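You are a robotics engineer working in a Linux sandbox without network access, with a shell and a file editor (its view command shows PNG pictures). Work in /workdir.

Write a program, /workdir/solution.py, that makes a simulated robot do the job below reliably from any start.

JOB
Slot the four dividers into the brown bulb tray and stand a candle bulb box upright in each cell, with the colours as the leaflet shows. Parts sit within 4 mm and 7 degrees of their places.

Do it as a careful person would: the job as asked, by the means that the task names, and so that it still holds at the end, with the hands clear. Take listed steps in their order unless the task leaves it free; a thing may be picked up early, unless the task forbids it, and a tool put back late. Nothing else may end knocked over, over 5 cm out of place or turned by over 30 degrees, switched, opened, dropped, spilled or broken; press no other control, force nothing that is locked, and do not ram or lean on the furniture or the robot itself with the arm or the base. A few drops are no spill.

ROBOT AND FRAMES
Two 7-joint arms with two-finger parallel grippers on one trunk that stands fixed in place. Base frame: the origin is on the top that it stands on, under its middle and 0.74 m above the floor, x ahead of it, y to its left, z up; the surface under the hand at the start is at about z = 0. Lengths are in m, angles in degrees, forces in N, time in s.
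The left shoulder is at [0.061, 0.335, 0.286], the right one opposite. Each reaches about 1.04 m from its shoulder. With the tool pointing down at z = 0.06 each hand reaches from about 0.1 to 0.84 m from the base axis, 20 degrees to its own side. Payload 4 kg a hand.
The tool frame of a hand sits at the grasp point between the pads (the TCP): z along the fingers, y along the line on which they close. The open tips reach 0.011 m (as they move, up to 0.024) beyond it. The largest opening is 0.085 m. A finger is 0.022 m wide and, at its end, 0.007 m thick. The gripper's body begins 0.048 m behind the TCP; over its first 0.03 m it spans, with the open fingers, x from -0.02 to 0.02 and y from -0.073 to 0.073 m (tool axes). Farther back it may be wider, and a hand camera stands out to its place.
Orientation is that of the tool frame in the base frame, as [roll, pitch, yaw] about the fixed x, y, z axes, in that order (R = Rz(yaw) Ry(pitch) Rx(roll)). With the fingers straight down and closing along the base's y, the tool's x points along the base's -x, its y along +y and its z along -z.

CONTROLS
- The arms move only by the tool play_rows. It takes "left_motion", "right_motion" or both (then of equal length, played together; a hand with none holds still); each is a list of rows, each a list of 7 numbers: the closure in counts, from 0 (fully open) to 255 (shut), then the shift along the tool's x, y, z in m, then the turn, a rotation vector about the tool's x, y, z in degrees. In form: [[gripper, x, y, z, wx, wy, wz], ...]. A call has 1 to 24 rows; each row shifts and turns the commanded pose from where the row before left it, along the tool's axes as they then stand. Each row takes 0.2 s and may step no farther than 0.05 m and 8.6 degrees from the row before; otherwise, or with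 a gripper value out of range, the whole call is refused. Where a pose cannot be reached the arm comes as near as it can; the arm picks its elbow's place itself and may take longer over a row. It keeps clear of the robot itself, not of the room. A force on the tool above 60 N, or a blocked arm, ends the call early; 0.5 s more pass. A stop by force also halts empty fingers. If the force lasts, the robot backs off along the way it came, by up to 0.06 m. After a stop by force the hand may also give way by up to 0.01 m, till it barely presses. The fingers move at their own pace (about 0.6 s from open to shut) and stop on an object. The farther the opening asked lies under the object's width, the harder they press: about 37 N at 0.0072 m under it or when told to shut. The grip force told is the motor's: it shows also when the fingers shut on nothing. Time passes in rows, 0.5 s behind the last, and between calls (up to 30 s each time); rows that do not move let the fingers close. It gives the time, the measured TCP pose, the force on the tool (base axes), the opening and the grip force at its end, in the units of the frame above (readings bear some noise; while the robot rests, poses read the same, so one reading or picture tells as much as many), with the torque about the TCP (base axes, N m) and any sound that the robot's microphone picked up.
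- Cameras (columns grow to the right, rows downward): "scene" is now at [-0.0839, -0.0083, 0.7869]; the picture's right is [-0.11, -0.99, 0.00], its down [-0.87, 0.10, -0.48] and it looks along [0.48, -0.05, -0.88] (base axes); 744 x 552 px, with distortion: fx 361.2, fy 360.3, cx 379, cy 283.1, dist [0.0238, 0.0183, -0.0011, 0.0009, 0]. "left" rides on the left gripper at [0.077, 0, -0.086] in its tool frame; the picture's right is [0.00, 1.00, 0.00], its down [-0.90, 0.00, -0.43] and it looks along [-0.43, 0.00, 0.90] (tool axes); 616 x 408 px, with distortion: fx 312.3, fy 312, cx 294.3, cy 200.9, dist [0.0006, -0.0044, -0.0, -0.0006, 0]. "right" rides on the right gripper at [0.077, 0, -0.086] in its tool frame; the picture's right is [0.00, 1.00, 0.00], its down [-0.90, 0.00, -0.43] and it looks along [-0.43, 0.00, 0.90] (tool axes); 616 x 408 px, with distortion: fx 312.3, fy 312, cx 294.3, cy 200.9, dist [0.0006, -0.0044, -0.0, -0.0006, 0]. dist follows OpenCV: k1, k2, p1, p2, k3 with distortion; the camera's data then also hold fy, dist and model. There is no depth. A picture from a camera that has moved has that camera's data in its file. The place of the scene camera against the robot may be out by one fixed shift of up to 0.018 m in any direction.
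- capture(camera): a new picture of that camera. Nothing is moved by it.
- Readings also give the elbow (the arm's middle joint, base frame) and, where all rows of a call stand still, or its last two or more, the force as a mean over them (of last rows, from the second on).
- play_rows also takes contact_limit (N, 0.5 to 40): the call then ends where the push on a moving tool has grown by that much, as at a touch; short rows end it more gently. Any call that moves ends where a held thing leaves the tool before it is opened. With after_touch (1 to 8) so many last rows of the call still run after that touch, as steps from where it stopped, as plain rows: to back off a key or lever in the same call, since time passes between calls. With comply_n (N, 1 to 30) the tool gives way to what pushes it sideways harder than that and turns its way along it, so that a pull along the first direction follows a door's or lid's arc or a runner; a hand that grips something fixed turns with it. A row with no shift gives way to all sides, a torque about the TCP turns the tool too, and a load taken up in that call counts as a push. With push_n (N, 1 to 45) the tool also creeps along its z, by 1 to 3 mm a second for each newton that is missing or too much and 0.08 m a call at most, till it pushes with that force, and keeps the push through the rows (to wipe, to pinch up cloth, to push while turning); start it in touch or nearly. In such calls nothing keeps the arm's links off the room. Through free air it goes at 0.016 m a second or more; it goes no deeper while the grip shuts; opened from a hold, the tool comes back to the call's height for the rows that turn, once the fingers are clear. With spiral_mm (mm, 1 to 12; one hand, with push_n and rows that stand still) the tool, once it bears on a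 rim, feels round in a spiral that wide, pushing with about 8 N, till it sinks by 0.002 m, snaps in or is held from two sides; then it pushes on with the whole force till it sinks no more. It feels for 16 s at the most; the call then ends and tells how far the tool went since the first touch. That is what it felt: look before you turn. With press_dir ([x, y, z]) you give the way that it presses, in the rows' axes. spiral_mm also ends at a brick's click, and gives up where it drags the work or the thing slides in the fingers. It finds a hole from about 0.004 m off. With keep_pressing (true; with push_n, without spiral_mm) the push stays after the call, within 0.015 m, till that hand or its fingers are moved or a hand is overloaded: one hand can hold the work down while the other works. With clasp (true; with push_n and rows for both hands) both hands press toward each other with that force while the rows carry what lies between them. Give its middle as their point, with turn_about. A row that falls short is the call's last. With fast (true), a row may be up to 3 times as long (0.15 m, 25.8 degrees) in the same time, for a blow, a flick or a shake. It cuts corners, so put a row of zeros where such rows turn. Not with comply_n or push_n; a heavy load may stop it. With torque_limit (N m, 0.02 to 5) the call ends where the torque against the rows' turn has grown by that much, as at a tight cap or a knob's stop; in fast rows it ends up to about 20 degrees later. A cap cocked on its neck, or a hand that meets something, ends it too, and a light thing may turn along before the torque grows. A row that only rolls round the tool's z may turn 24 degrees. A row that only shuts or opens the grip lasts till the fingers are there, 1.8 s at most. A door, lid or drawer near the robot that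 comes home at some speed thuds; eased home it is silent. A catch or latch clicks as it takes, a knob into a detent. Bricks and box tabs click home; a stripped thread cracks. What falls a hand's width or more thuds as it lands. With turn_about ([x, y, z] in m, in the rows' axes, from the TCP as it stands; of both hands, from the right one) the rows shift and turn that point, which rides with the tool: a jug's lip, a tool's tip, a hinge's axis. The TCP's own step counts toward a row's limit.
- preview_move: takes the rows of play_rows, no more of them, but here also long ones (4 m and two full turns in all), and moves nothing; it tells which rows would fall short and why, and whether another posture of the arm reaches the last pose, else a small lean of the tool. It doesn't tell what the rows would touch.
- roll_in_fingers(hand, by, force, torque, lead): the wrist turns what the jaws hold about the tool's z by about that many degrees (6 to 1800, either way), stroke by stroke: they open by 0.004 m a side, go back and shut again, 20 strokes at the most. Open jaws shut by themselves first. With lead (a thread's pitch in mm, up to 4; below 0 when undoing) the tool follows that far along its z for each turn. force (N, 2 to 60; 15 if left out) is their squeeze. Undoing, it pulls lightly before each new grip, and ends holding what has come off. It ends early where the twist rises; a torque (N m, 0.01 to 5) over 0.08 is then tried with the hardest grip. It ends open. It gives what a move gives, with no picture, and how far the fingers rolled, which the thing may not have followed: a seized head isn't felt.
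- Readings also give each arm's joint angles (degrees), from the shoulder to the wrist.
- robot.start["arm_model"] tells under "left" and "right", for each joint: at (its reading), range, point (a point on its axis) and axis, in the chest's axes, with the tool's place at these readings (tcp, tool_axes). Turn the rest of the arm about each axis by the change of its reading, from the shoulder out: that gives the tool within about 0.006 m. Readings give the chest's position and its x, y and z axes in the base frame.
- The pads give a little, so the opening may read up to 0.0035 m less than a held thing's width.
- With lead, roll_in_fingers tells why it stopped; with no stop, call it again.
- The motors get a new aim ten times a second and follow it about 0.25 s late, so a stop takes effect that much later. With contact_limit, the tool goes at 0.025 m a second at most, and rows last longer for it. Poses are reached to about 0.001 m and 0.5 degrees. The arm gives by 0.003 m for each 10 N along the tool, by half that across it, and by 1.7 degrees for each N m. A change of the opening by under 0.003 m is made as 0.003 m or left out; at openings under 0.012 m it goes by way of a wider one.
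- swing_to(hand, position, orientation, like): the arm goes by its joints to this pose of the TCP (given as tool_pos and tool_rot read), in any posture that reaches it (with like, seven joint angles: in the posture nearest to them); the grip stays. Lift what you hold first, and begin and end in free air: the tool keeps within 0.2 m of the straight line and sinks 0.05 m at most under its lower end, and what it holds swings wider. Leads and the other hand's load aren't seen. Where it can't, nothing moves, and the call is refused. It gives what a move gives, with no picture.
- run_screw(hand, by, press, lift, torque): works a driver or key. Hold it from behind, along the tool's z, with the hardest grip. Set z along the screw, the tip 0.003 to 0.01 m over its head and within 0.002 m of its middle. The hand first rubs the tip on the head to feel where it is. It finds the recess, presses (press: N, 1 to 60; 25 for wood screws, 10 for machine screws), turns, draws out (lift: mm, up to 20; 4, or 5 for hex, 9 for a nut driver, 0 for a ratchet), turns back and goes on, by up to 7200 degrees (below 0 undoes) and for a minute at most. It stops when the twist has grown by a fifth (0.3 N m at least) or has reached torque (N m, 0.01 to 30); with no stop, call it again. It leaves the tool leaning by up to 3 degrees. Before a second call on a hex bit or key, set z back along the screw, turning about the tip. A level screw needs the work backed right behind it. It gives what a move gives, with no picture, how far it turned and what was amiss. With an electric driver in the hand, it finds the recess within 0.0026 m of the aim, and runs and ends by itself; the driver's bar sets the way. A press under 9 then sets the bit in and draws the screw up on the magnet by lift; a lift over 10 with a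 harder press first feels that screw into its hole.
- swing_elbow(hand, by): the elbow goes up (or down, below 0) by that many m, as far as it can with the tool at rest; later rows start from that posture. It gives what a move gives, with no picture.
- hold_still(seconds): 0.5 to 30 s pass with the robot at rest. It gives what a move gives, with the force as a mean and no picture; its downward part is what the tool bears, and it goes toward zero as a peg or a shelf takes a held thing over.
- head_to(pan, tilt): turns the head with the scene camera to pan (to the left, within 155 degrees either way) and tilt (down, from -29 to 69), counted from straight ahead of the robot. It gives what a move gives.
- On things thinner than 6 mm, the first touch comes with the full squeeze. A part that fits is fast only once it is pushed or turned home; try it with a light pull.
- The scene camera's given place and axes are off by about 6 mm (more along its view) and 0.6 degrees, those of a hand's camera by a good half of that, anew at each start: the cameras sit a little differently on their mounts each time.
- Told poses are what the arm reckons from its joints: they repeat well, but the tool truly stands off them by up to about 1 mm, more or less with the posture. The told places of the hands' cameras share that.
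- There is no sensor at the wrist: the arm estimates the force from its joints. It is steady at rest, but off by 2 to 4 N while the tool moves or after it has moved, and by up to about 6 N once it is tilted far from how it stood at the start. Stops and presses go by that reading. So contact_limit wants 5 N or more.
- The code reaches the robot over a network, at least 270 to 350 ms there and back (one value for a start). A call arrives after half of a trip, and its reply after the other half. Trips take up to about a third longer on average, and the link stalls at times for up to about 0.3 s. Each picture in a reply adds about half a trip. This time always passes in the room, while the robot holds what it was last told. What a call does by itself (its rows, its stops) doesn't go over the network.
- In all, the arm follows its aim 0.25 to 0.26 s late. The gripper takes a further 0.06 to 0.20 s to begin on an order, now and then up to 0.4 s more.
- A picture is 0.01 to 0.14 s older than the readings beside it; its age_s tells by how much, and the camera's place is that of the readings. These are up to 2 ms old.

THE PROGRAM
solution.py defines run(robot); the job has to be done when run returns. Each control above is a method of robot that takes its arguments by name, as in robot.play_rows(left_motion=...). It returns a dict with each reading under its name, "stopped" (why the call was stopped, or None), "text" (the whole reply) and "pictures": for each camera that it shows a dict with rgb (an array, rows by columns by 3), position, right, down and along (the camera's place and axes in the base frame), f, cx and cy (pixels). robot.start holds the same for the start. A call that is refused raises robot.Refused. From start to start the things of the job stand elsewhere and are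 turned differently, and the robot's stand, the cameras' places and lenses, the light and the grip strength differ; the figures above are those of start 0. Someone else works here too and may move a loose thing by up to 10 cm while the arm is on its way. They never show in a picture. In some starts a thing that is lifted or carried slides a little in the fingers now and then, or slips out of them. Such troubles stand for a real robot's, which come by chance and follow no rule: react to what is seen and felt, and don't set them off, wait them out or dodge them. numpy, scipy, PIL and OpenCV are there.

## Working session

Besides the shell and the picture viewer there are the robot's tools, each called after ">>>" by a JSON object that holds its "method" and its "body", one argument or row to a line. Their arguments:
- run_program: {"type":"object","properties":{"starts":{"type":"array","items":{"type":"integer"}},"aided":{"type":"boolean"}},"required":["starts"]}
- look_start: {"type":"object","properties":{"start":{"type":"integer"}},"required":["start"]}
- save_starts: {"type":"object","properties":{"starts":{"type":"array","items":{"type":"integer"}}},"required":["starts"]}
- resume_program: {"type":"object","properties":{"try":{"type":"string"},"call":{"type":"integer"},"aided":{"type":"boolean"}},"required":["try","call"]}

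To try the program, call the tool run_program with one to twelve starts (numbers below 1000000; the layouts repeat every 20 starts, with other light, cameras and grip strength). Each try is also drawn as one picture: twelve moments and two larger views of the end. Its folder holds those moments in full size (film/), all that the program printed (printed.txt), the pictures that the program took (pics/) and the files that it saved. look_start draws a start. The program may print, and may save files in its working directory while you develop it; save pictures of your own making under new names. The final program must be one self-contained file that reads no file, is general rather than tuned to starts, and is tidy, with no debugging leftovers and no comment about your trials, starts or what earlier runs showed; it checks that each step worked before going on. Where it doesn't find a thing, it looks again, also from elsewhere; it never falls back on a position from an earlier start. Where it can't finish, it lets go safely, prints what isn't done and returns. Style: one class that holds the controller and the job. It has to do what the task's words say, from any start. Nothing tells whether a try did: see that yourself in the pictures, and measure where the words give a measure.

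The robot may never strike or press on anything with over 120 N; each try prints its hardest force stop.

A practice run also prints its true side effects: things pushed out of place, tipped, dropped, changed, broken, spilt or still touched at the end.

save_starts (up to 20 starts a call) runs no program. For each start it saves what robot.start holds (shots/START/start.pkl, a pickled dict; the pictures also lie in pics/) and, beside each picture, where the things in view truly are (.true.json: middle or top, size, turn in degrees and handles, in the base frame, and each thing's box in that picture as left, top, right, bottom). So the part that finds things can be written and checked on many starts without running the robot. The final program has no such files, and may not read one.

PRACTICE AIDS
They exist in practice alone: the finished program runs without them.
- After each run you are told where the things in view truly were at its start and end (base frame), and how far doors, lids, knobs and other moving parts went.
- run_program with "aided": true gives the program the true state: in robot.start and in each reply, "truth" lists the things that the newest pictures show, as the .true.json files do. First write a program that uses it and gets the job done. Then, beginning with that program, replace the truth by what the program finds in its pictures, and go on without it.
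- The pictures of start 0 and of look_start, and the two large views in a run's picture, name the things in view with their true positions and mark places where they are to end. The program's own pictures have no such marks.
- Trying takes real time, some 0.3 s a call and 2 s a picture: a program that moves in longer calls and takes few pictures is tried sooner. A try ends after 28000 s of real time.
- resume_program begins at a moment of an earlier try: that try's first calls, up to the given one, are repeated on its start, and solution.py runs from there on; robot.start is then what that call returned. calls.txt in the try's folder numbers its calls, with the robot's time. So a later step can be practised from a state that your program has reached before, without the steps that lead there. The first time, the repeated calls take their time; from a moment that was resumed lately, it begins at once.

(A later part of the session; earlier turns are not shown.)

>>> {"method": "run_program", "body": {
  "starts": [0],
  "aided": true
}}

```text
start 0: the program ran to its end; ended at 417 s after 275 calls; force stops 0; side effects: candle broken; picture: runs/005_start0/film.png
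truly, at the start (base frame, m): long divider middle [0.363, 0.2, 0.039], turned -110.0 degrees; short divider middle [0.251, 0.241, 0.039], turned -110.0 degrees; short divider middle [0.288, 0.227, 0.039], turned -110.0 degrees; short divider middle [0.326, 0.214, 0.039], turned -110.0 degrees; green candle bulb box middle [0.438, -0.342, 0.05], turned 166.0 degrees; blue candle bulb box middle [0.267, -0.37, 0.05], turned 9.0 degrees; blue candle bulb box middle [0.351, -0.308, 0.05], turned 167.0 degrees; orange candle bulb box middle [0.173, -0.401, 0.05], turned -64.0 degrees; orange candle bulb box middle [0.389, -0.446, 0.05], turned 60.0 degrees; blue candle bulb box middle [0.382, -0.208, 0.05], turned 157.0 degrees; blue candle bulb box middle [0.268, -0.248, 0.05], turned 179.0 degrees; green candle bulb box middle [0.192, -0.044, 0.05], turned 156.0 degrees; bulb tray leaflet middle [0.552, 0.051, 0.133], turned -91.0 degrees; brown bulb tray middle [0.34, -0.005, 0.04], turned -90.0 degrees; divider rack middle [0.307, 0.221, 0.013], turned -110.0 degrees
truly, at the end (base frame, m): long divider middle [0.341, -0.005, 0.042], turned -90.0 degrees; short divider middle [0.251, 0.241, 0.039], turned -110.0 degrees; short divider middle [0.341, 0.039, 0.042], turned 180.0 degrees; short divider middle [0.341, -0.005, 0.042], turned 180.0 degrees; green candle bulb box middle [0.362, 0.06, 0.063], turned -90.0 degrees; blue candle bulb box middle [0.267, -0.37, 0.05], turned 9.0 degrees; blue candle bulb box middle [0.362, 0.016, 0.063], turned -90.0 degrees; orange candle bulb box middle [0.173, -0.401, 0.05], turned -64.0 degrees; orange candle bulb box middle [0.363, -0.071, 0.063], turned 90.0 degrees; blue candle bulb box middle [0.363, -0.032,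 0.063], turned -180.0 degrees; blue candle bulb box middle [0.132, 0.015, 0.016], turned -68.0 degrees; green candle bulb box middle [0.232, -0.028, 0.031], turned -88.0 degrees; brown bulb tray middle [0.34, -0.004, 0.04], turned -90.0 degrees; bulb tray leaflet middle [0.552, 0.051, 0.133], turned -91.0 degrees; divider rack middle [0.307, 0.221, 0.013], turned -110.0 degrees; blue tape roll middle [0.262, 0.485, 0.024], turned -90.0 degrees
 bulb box [ 0.0007 -0.      0.001 ] -90.0 0
1 0 green [ 0.192 -0.044  0.05 ]
NEW/MOVED {'name': 'green candle bulb box', 'centre': [0.192, -0.044, 0.05], 'size': [0.038, 0.038, 0.1], 'yaw': 156.0, 'tilt': 0, 'foot_top_z': [0.0, 0.1]}
    gripped off(tool,mm) [-0.   0.2 -0. ] [0.192, -0.044, 0.05] 156.0 0 w 0.0376 5.2 t 372.0
    lifted off(tool,mm) [0.2 0.2 2.4] [0.192, -0.044, 0.173] 156.0 0 w 0.0376 4.8 t 374.4
    carried off(tool,mm) [-0.5 -0.8  2. ] [0.317, -0.07, 0.175] 90.0 0 w 0.0376 4.9 t 379.2
    above off(tool,mm) [-0.6 -0.3  1.7] [0.317, -0.071, 0.124] 90.0 0 w 0.0376 5.0 t 381.1
    err [-0.0002 -0.0003  0.0637]
    down stopped in row 2 (right hand): the force on the tool changed by as much as was asked; the commanded pose now lies on the row's line, as far along as the tool got [0.0001 0.0003 0.0587] [-0.7, -1.3, 1.3]
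    in off(tool,mm) [-0.9 -0.7 -1.3] [0.317, -0.07, 0.122] 90.0 3 w 0.0376 5.1 t 383.0
    placed orange candle bulb box [0.0452 0.001  0.001 ] 90.0 0
1 2 blue [ 0.351 -0.308  0.05 ]
TROUBLE gone at hover 0
right_joint angles: [5.8, 6.6, 1.8, 122.5, -0.2, 51.0, -16.9]
right_elbow: [0.1088, -0.3299, 0.7041]
right joints allow a turn about the tool's z of: [160.0, -200.0]
chest position: [-0.0001, 0.0, 0.2858]
chest axes: [[1.0, 0.0, 0.0], [0.0, 1.0, 0.0], [0.0, 0.0, 1.0]]
head pan, tilt: [-15.0, 62.0]
1 2 blue [ 0.268 -0.248  0.05 ]
NEW/MOVED {'name': 'blue candle bulb box', 'centre': [0.268, -0.248, 0.05], 'size': [0.038, 0.038, 0.1], 'yaw': 179.0, 'tilt': 0, 'foot_top_z': [0.0, 0.1]}
    gripped off(tool,mm) [-0.   0.2 -0. ] [0.268, -0.248, 0.05] 179.0 0 w 0.0376 4.6 t 407.7
    lifted off(tool,mm) [ 0.7 -0.6  0.7] [0.269, -0.247, 0.175] 179.0 0 w 0.0376 4.8 t 410.2
TROUBLE the right arm stopped: stopped (right hand): the held thing left the tool; the commanded pose is now the measured one 0.8, 63.4, -52.5]
right_elbow: [0.159, -0.2209, 0.68]
chest position: [-0.0001, 0.0, 0.2858]
chest axes: [[1.0, 0.0, 0.0], [0.0, 1.0, 0.0], [0.0, 0.0, 1.0]]
head pan, tilt: [-15.0, 62.0]
heard: crack, thud
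stopped (right hand): the held thing left the tool; the commanded pose is now the measured one
NEW/MOVED {'name': 'blue candle bulb box', 'centre': [0.132, 0.015, 0.016], 'size': [0.038, 0.038, 0.1], 'yaw': -68.0, 'tilt': 89, 'foot_top_z': [-0.003, 0.036]}
NEW/MOVED {'name': 'green candle bulb box', 'centre': [0.232, -0.028, 0.031], 'size': [0.038, 0.038, 0.1], 'yaw': -88.0, 'tilt': 75, 'foot_top_z': [0.0, 0.063]}
real 276.55996012687683
```

```bash
cd /workdir; ls; wc -l src/* dev/*; cat src/00_head.py src/10_init.py
```

```text
dev
pics
runs
shots
solution.py
src
start0
v
  103 src/00_head.py
   15 src/10_init.py
  210 src/20_arm.py
   86 src/30_move.py
  118 dev/aided1.py
   69 dev/ba.py
   36 dev/base.py
   21 dev/cam.py
   22 dev/kin.py
    5 dev/mont.py
    5 dev/mont2.py
   15 dev/sheet.py
   12 dev/summ.py
   13 dev/t1.py
   20 dev/t2.py
   11 dev/t3.py
   12 dev/t4.py
   25 dev/t5.py
   23 dev/t6.py
    7 dev/truth.py
   19 dev/x1.py
   23 dev/x2.py
   26 dev/x3.py
  896 total
"""Slot four dividers into the bulb tray and stand a candle bulb box in each cell.

Lengths are in metres and angles in radians unless a name or a call says degrees.
A pose is a 4 x 4 matrix in the base frame.
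"""
import itertools
from types import SimpleNamespace as Record

import cv2
import numpy as np
from scipy import ndimage
from scipy.spatial.transform import Rotation

HANDS = ("left", "right")
UP = np.array([0.0, 0.0, 1.0])

# The parts. The tray's frame lies on the bench under its middle, y along its length.
BOX = np.array([0.038, 0.038, 0.100])
CARD = 0.003
DIVIDER_HEIGHT = 0.058
DIVIDER_LENGTH = {"long": 0.191, "short": 0.082}
TRAY = np.array([0.0915, 0.179, 0.071])
TRAY_FLOOR = 0.012
BOARD = np.array([0.145, 0.235, 0.009])
PITCH = np.array([0.0445, 0.044])
RACK = np.array([0.100, 0.160, 0.026])
RACK_FLOOR = 0.010
LEAFLET = np.array([0.420, 0.193, 0.265])
LEAFLET_LEAN = np.radians(27)

# The robot.
FULL_OPENING = 0.085
WRIST_TO_TCP = 0.3095
UPPER_ARM, FOREARM = 0.4208, 0.3143


class Trouble(Exception):
    """A step did not work out; the caller looks again and retries."""


def pose(position=(0, 0, 0), turn=(0, 0, 0)):
    """A pose from a position and a rotation vector or matrix."""
    result = np.eye(4)
    result[:3, 3] = position
    result[:3, :3] = turn if np.ndim(turn) == 2 else Rotation.from_rotvec(turn).as_matrix()
    return result


def upright(x, y, z, yaw):
    return pose((x, y, z), (0, 0, yaw))


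def inverse(frame):
    return pose(-frame[:3, :3].T @ frame[:3, 3], frame[:3, :3].T)


def apply(frame, points):
    return np.asarray(points) @ frame[:3, :3].T + frame[:3, 3]


def shifted(frame, shift):
    return pose(frame[:3, 3] + shift, frame[:3, :3])


def heading(frame):
    return np.arctan2(frame[1, 0], frame[0, 0])


def turn_of(frame):
    return Rotation.from_matrix(frame[:3, :3]).as_rotvec()


def tool_down(position, facing, lean=0.0):
    """Fingers down, the camera looking towards `facing`, the tips leaning that way by `lean`."""
    return pose(position, (0, 0, facing)) @ pose(turn=(0, np.pi - lean, 0))


def tip_reach(opening):
    """How far the finger tips stand beyond the TCP."""
    return 0.0255 - 0.0135 * (opening / FULL_OPENING) ** 2.7


def spin(axis, angles):
    """Rotation matrices about one unit axis, one for each angle."""
    k = np.cross(np.eye(3), axis)
    angles = np.asarray(angles)[..., None, None]
    return np.eye(3) + np.sin(angles) * k + (1 - np.cos(angles)) * (k @ k)


def unit(vectors):
    return vectors / np.linalg.norm(vectors, axis=-1, keepdims=True)


def wrapped(angle, period=2 * np.pi):
    return (angle + period / 2) % period - period / 2


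def roll_pitch_roll(turns):
    """The angles about z, y and z again that make up each rotation matrix."""
    return np.c_[np.arctan2(turns[:, 1, 2], turns[:, 0, 2]), np.arccos(np.clip(turns[:, 2, 2], -1, 1)),
                 np.arctan2(turns[:, 2, 1], -turns[:, 2, 0])]


class BulbTrayJob:
    """The controller of both arms and the job that they do."""

    def __init__(self, robot):
        self.robot = robot
        self.readings = robot.start
        self.arms = {hand: self.read_arm_model(hand) for hand in HANDS}
        self.aim = {hand: self.tool(hand) for hand in HANDS}
        self.opening = {hand: FULL_OPENING for hand in HANDS}
        self.closure = {hand: 0 for hand in HANDS}
        self.load = {hand: None for hand in HANDS}
        self.wall = self.arms["right"].shoulder[1] - 0.15
        self.tray = self.rack = self.leaflet = None
        self.boxes, self.dividers, self.seated = [], [], {}
```

```bash
cd /workdir; cat src/20_arm.py src/30_move.py
```

```text
    # ------------------------------------------------------------------ arm model

    def read_arm_model(self, hand):
        start = self.robot.start
        model = start["arm_model"][hand]
        chest = pose(start["chest position"], np.array(start["chest axes"]).T)
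        points, axes = apply(chest, model["point"]), unit(np.array(model["axis"]) @ chest[:3, :3].T)
        tool_axes = Rotation.from_matrix(np.array(model["tool_axes"]).T).as_matrix()
        tool = chest @ pose(model["tcp"], tool_axes)
        links = [UP, points[3] - points[1], points[5] - points[3], tool[:3, 2]]
        signs = np.ones(7)
        signs[::2] = [np.sign(axis @ link) for axis, link in zip(axes[::2], links)]
        return Record(at=np.radians(model["at"]), limits=np.radians(model["range"]), points=points,
                      axes=axes, tool=tool, signs=signs,
                      shoulder=np.r_[points[0, :2], points[1, 2]])

    def forward(self, hand, joints):
        """Tool poses, joint points and joint axes for rows of joint angles."""
        arm = self.arms[hand]
        turn, shift = np.tile(np.eye(3), (len(joints), 1, 1)), np.zeros((len(joints), 3))
        points, axes = [], []
        for i, (point, axis) in enumerate(zip(arm.points, arm.axes)):
            points.append(turn @ point + shift)
            axes.append(turn @ axis)
            turn = turn @ spin(axis, joints[:, i] - arm.at[i])
            shift = points[-1] - turn @ point
        tools = np.tile(np.eye(4), (len(joints), 1, 1))
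        tools[:, :3, :3], tools[:, :3, 3] = turn, shift
        return tools @ arm.tool, np.stack(points, 1), np.stack(axes, 1)

    def track(self, hand, joints, goals, steps=4):
        """The least change of each posture that brings the tool to its goal, and whether it does."""
        goals = np.broadcast_to(goals, (len(joints), 4, 4))
        for _ in range(steps):
            tools, points, axes = self.forward(hand, joints)
            turn = goals[:, :3, :3] @ tools[:, :3, :3].swapaxes(1, 2)
            error = np.c_[goals[:, :3, 3] - tools[:, :3, 3], Rotation.from_matrix(turn).as_rotvec()]
            jacobian = np.concatenate([np.cross(axes, tools[:, None, :3, 3] - points), axes], 2)
            normal = jacobian.swapaxes(1, 2) @ jacobian + 1e-5 * np.eye(6)
            change = (jacobian @ np.linalg.solve(normal, error[..., None]))[..., 0]
            joints = joints + np.clip(change, -0.3, 0.3)
        return joints, np.abs(error).max(1) < 0.002

    def postures(self, hand, goal):
        """Elbow-up postures for a tool pose, and how far the elbow is swung aside in each."""
        arm = self.arms[hand]
        swivel = np.radians([0, 10, -10, 20, -20, 35, -35, 50, -50])
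        span = goal[:3, 3] - WRIST_TO_TCP * goal[:3, 2] - arm.shoulder
        reach = np.linalg.norm(span)
        if not 0.2 < reach < UPPER_ARM + FOREARM - 0.01:
            return np.zeros((0, 7)), np.zeros(0)
        along = (reach ** 2 + UPPER_ARM ** 2 - FOREARM ** 2) / (2 * reach)
        aside = spin(unit(span), swivel) @ unit(UP - span * span[2] / reach ** 2)
        elbow = along * unit(span) + np.sqrt(UPPER_ARM ** 2 - along ** 2) * aside
        upper, hinge = unit(elbow), unit(np.cross(elbow, span))
        shoulder = np.stack([np.cross(hinge, upper), hinge, upper], 2)
        bend = np.arccos(np.sum(upper * unit(span - elbow), 1))
        wrist = (shoulder @ spin((0, 1, 0), bend)).swapaxes(1, 2) @ goal[:3, :3]
        first, last = roll_pitch_roll(shoulder), roll_pitch_roll(wrist)
        twisted = np.abs(first[:, 2]) > np.pi / 2
        first[twisted] = first[twisted] * [1, -1, 1] + [np.pi, 0, np.pi]
        angles = np.c_[first, bend, last + [0, 0, np.pi]]
        joints, reached = self.track(hand, wrapped(angles * arm.signs), goal, steps=6)
        return wrapped(joints[reached]), swivel[reached]

    def joint_room(self, hand, joints):
        """The least angle that is left to any joint's limit."""
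        low, high = self.arms[hand].limits.T
        room = np.minimum(joints - low, high - joints)
        return (room - np.radians([5, 5, 5, 2, 5, 3, 10])).min(-1)

    # ------------------------------------------------------------------ clearance

    def hand_spheres(self, opening, load=None):
        """Spheres (x, y, z, radius) in the tool frame that cover the hand and what it holds."""
        tip, pad = tip_reach(opening), opening / 2
        side = [(x, pad + 0.007, tip - z, 0.008) for x in (-0.005, 0.005) for z in (0.007, 0.019, 0.031)]
        side += [(0, pad + 0.014, tip - 0.052, 0.018), (0, 0.04 + pad / 2.3, -0.048, 0.02),
                 (0, 0.05, -0.072, 0.02), (0.058, 0.022, -0.15, 0.03)]
        spheres = side + [(x, -y, z, r) for x, y, z, r in side]
        spheres += [(0, 0, -0.072, 0.028), (-0.04, 0, -0.1, 0.027), (0.082, 0, -0.096, 0.022),
                    (0.05, 0, -0.11, 0.015)]
        spheres += [(0, 0, -z, 0.042) for z in np.arange(0.12, 0.27, 0.035)]
        if load is not None:
            radius = max(load.size.min() / 2, 0.008) * 1.2
            grid = [np.linspace(-1, 1, int(s / 0.03) + 1) * (s / 2 - 0.008) * (s > 0.04) for s in load.size]
            spheres += [(*p, radius) for p in apply(load.in_hand, list(itertools.product(*grid)))]
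        return np.array(spheres)

    def body_spheres(self, hand, joints, opening, load=None):
        """Centres and radii of the spheres of the hand, forearm and upper arm, in that order."""
        tools, points, _ = self.forward(hand, joints)
        spheres = self.hand_spheres(opening, load)
        centres = [spheres[:, :3] @ tools[:, :3, :3].swapaxes(1, 2) + tools[:, None, :3, 3]]
        radii = [spheres[:, 3]]
        for near, far, count, radius in ((5, 3, 8, 0.058), (3, 1, 10, 0.062)):
            share = np.linspace(0, 1, count)[:, None]
            centres.append(points[:, None, near] * (1 - share) + points[:, None, far] * share)
            radii.append(np.full(count, radius))
        return np.concatenate(centres, 1), np.concatenate(radii), len(spheres)

    def obstacles(self, ignore=()):
        """Blocks (pose, size) that stand for the room, the mast and the things on the bench."""
        blocks = [(pose((0.3, 0, -0.5)), (3, 4, 1)),
                  (pose((0, self.wall - 0.5, 0)), (4, 1.04, 4)),
                  (pose((0, 0, 0.05)), (0.15, 0.065, 0.1)), (pose((0, 0, 0.03)), (0.1, 0.1, 0.06)),
                  (pose((-0.04, 0, 0.42), (0, -0.13, 0)), (0.08, 0.06, 0.7)),
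                  (pose((-0.09, 0, 0.8)), (0.2, 0.2, 0.15))]
        if self.leaflet is not None:
            sheet = self.leaflet @ pose(turn=(0, LEAFLET_LEAN, 0)) @ pose((0.035, 0, 0.15))
            blocks.append((sheet, (0.09, LEAFLET[0] + 0.02, 0.32)))
            blocks.append((self.leaflet @ pose((0.16, 0, 0.13)), (0.08, LEAFLET[0] + 0.02, 0.28)))
        if self.tray is not None and "tray" not in ignore:
            blocks.append((self.tray @ pose((0, 0, TRAY[2] / 2)), TRAY))
            blocks.append((self.tray @ pose((0, 0, 0.012)), (*BOARD[:2], 0.024)))
        if self.rack is not None and "rack" not in ignore:
            blocks.append((self.rack @ pose((0, 0, RACK[2] / 2)), RACK))
        things = self.boxes + self.dividers + list(self.seated.values())
        return blocks + [(t.pose, t.size) for t in things if not any(t is other for other in ignore)]

    def clearance(self, hand, joints, opening, load=None, ignore=()):
        """The least gap between the arm and anything else, for each row of joint angles."""
        centres, radii, in_hand = self.body_spheres(hand, joints, opening, load)
        gaps = np.full(len(joints), np.inf)
        for frame, size in self.obstacles(ignore):
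            beyond = np.abs(apply(inverse(frame), centres)) - np.asarray(size) / 2
            distance = np.linalg.norm(np.maximum(beyond, 0), axis=2) + np.minimum(beyond.max(2), 0)
            gaps = np.minimum(gaps, (distance - radii).min(1))
        for arm in self.arms.values():
            offset = centres[:, :in_hand] - arm.shoulder
            offset[..., 2] = np.maximum(offset[..., 2], 0)
            girth = np.where(centres[:, :in_hand, 2] > 0.17, 0.075, 0.052)
            gaps = np.minimum(gaps, (np.linalg.norm(offset, axis=2) - girth - radii[:in_hand]).min(1))
        own_upper_arm = centres[:, :in_hand, None] - centres[:, None, -10:]
        gaps = np.minimum(gaps, (np.linalg.norm(own_upper_arm, axis=3).min(2) - 0.06 - radii[:in_hand]).min(1))
        other = self.other(hand)
        others, sizes, _ = self.body_spheres(other, self.joints(other)[None], self.opening[other],
                                             self.load[other])
        apart = np.linalg.norm(centres[:, :, None] - others[0], axis=3) - radii[:, None] - sizes
        return np.minimum(gaps, apart.min((1, 2)) - 0.02)

    def plan(self, hand, path, opening, load=None, ignore=()):
        """The best posture at the first of these tool poses from which the arm can follow them all.

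        Gives its joints, the least gap on the way and a cost, or None.
        """
        joints, swivel = self.postures(hand, path[-1])
        good = np.ones(len(joints), bool)
        gaps, room = np.full(len(joints), np.inf), np.full(len(joints), np.inf)
        for goal in self.waypoints(path[::-1], 0.025):
            if not good.any():
                return None
            joints, reached = self.track(hand, joints, goal)
            room = np.minimum(room, self.joint_room(hand, joints))
            gaps = np.minimum(gaps, self.clearance(hand, joints, opening, load, ignore))
            good &= reached & (room > 0) & (gaps > 0)
        if not good.any():
            return None
        travel = np.abs(joints - self.joints(hand)).max(1)
        cost = (0.6 * np.abs(swivel) + 0.08 * travel + 100 * np.maximum(0.012 - gaps, 0)
                + 15 * np.maximum(0.04 - gaps, 0) + 3 * np.maximum(0.1 - room, 0))
        best = np.argmin(np.where(good, cost, np.inf))
        return Record(hand=hand, joints=joints[best], path=path, gap=gaps[best], cost=cost[best])

    @staticmethod
    def waypoints(path, step, turn_step=0.14):
        """Poses along straight lines through the path, no farther apart than the steps."""
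        points = [path[0]]
        for a, b in zip(path, path[1:]):
            shift, turn = b[:3, 3] - a[:3, 3], turn_of(inverse(a) @ b)
            count = int(max(np.linalg.norm(shift) / step, np.linalg.norm(turn) / turn_step)) + 1
            points += [shifted(a @ pose(turn=turn * i / count), shift * i / count)
                       for i in range(1, count + 1)]
        return points

    def route(self, hand, goal):
        """Postures through which the arm can swing to the goal posture without touching anything."""
        start = self.joints(hand)
        opening, load = self.opening[hand], self.load[hand]
        needed = min(0.02, self.clearance(hand, np.array([start, goal]), opening, load).min() - 0.003)

        def raised(joints, height):
            tool = self.forward(hand, joints[None])[0][0]
            inward = (self.arms[hand].shoulder + [0.25, 0, 0] - tool[:3, 3]) * [1, 1, 0]
            return self.track(hand, joints[None], shifted(tool, height * (UP + inward)), 8)[0][0]

        def clear(a, b):
            way = np.linspace(a, b, int(np.abs(b - a).max() / 0.06) + 2)
            return (self.clearance(hand, way, opening, load).min() >= needed
                    and self.joint_room(hand, b) > -0.03)

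        options = [[]]
        for height in (0.06, 0.15):
            over_start, over_goal = raised(start, height), raised(goal, height)
            options += [[over_goal], [over_start], [over_start, over_goal]]
        for share in (0.5, 0.0, 1.0):
            middle = np.r_[self.high_posture(hand)[:6], start[6] + share * (goal[6] - start[6])]
            options += [[middle], [over_start, middle, over_goal]]
        for vias in options:
            stops = [start] + vias + [goal]
            if all(clear(a, b) for a, b in zip(stops, stops[1:])):
                return stops[1:]
        return None

    def high_posture(self, hand):
        """A posture with the hand high and near its own shoulder."""
        shoulder = self.arms[hand].shoulder
        place = (shoulder[0] + 0.25, 0.8 * shoulder[1], 0.42)
        return self.postures(hand, tool_down(place, np.pi))[0][0]

    # ------------------------------------------------------------------ moving

    @staticmethod
    def other(hand):
        return HANDS[1 - HANDS.index(hand)]

    def tool(self, hand):
        turn = Rotation.from_euler("xyz", self.readings[f"{hand}_tool_rot"], degrees=True)
        return pose(self.readings[f"{hand}_tool_pos"], turn.as_matrix())

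    def joints(self, hand):
        return np.radians(self.readings[f"{hand}_joint angles"])

    def take_reply(self, hand, reply, aim):
        """Notes a move's readings; gives the reason for which it stopped early, or None."""
        self.readings = reply
        astray = np.linalg.norm(self.tool(hand)[:3, 3] - aim[:3, 3]) > 0.004
        self.aim[hand] = self.tool(hand) if reply["stopped"] or astray else aim
        return reply["stopped"] or ("fell short" if astray else None)

    def move(self, hand, *path, step=0.025, **options):
        """Moves the tool along straight lines; gives the reason for an early stop, or None."""
        points = self.waypoints([self.aim[hand], *path], step)
        for first in range(0, len(points) - 1, 24):
            part = points[first:first + 25]
            changes = [inverse(a) @ b for a, b in zip(part, part[1:])]
            rows = [[self.closure[hand], *c[:3, 3].tolist(), *np.degrees(turn_of(c)).tolist()]
                    for c in changes]
            reply = self.robot.play_rows(**{f"{hand}_motion": rows}, **options)
            stop = self.take_reply(hand, reply, part[-1])
            if stop:
                return stop
        return None

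    def grip(self, hand, opening):
        """Drives the fingers to an opening; gives the opening that they reach."""
        self.closure[hand] = int(round(255 * (1 - opening / FULL_OPENING)))
        rows = [[self.closure[hand], 0, 0, 0, 0, 0, 0]] * 2
        self.take_reply(hand, self.robot.play_rows(**{f"{hand}_motion": rows}), self.aim[hand])
        self.opening[hand] = self.readings[f"{hand}_grip_width"]
        return self.opening[hand]

    def swing(self, hand, goal):
        """Swings the arm to a posture, in pieces short enough to keep to the checked way."""
        stops = self.route(hand, goal)
        if stops is None:
            raise Trouble(f"no clear way for the {hand} arm")
        for stop in stops:
            start = self.joints(hand)
            pieces = int((np.abs(stop - start) / np.radians([50, 40, 50, 50, 60, 50, 150])).max()) + 1
            for joints in np.linspace(start, stop, pieces + 1)[1:]:
                tool = self.forward(hand, joints[None])[0][0]
                angles = Rotation.from_matrix(tool[:3, :3]).as_euler("xyz", degrees=True)
                try:
                    reply = self.robot.swing_to(hand=hand, position=tool[:3, 3].tolist(),
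                                                orientation=angles.tolist(),
                                                like=np.degrees(joints).tolist())
                except self.robot.Refused as refusal:
                    raise Trouble(f"the {hand} arm cannot swing: {refusal}") from None
                reason = self.take_reply(hand, reply, tool)
                if reason:
                    raise Trouble(f"the {hand} arm stopped: {reason}")

    def go(self, hand, goal):
        """Swings the tool to a pose in free air, in the best posture for it."""
        plan = self.plan(hand, [goal], self.opening[hand], self.load[hand])
        if plan is None:
            raise Trouble(f"the {hand} hand cannot reach {np.round(goal[:3, 3], 2)}")
        self.swing(hand, plan.joints)

    def park(self, hand):
        """Takes the hand up and to its own side, out of the other's way."""
        shoulder = self.arms[hand].shoulder
        place = np.array([shoulder[0] + 0.27, shoulder[1] * (1.15 if hand == "left" else 1.0), 0.38])
        if np.linalg.norm(self.tool(hand)[:3, 3] - place) > 0.02:
            plans = [self.plan(hand, [tool_down(place, facing)], self.opening[hand], self.load[hand])
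                     for facing in np.radians([-90, -40, 40, 90, 180])]
            self.swing(hand, self.cheapest(plans, f"the {hand} arm has no place to wait").joints)

    @staticmethod
    def cheapest(plans, complaint):
        plans = [plan for plan in plans if plan is not None]
        if not plans:
            raise Trouble(complaint)
        return min(plans, key=lambda plan: plan.cost)
```

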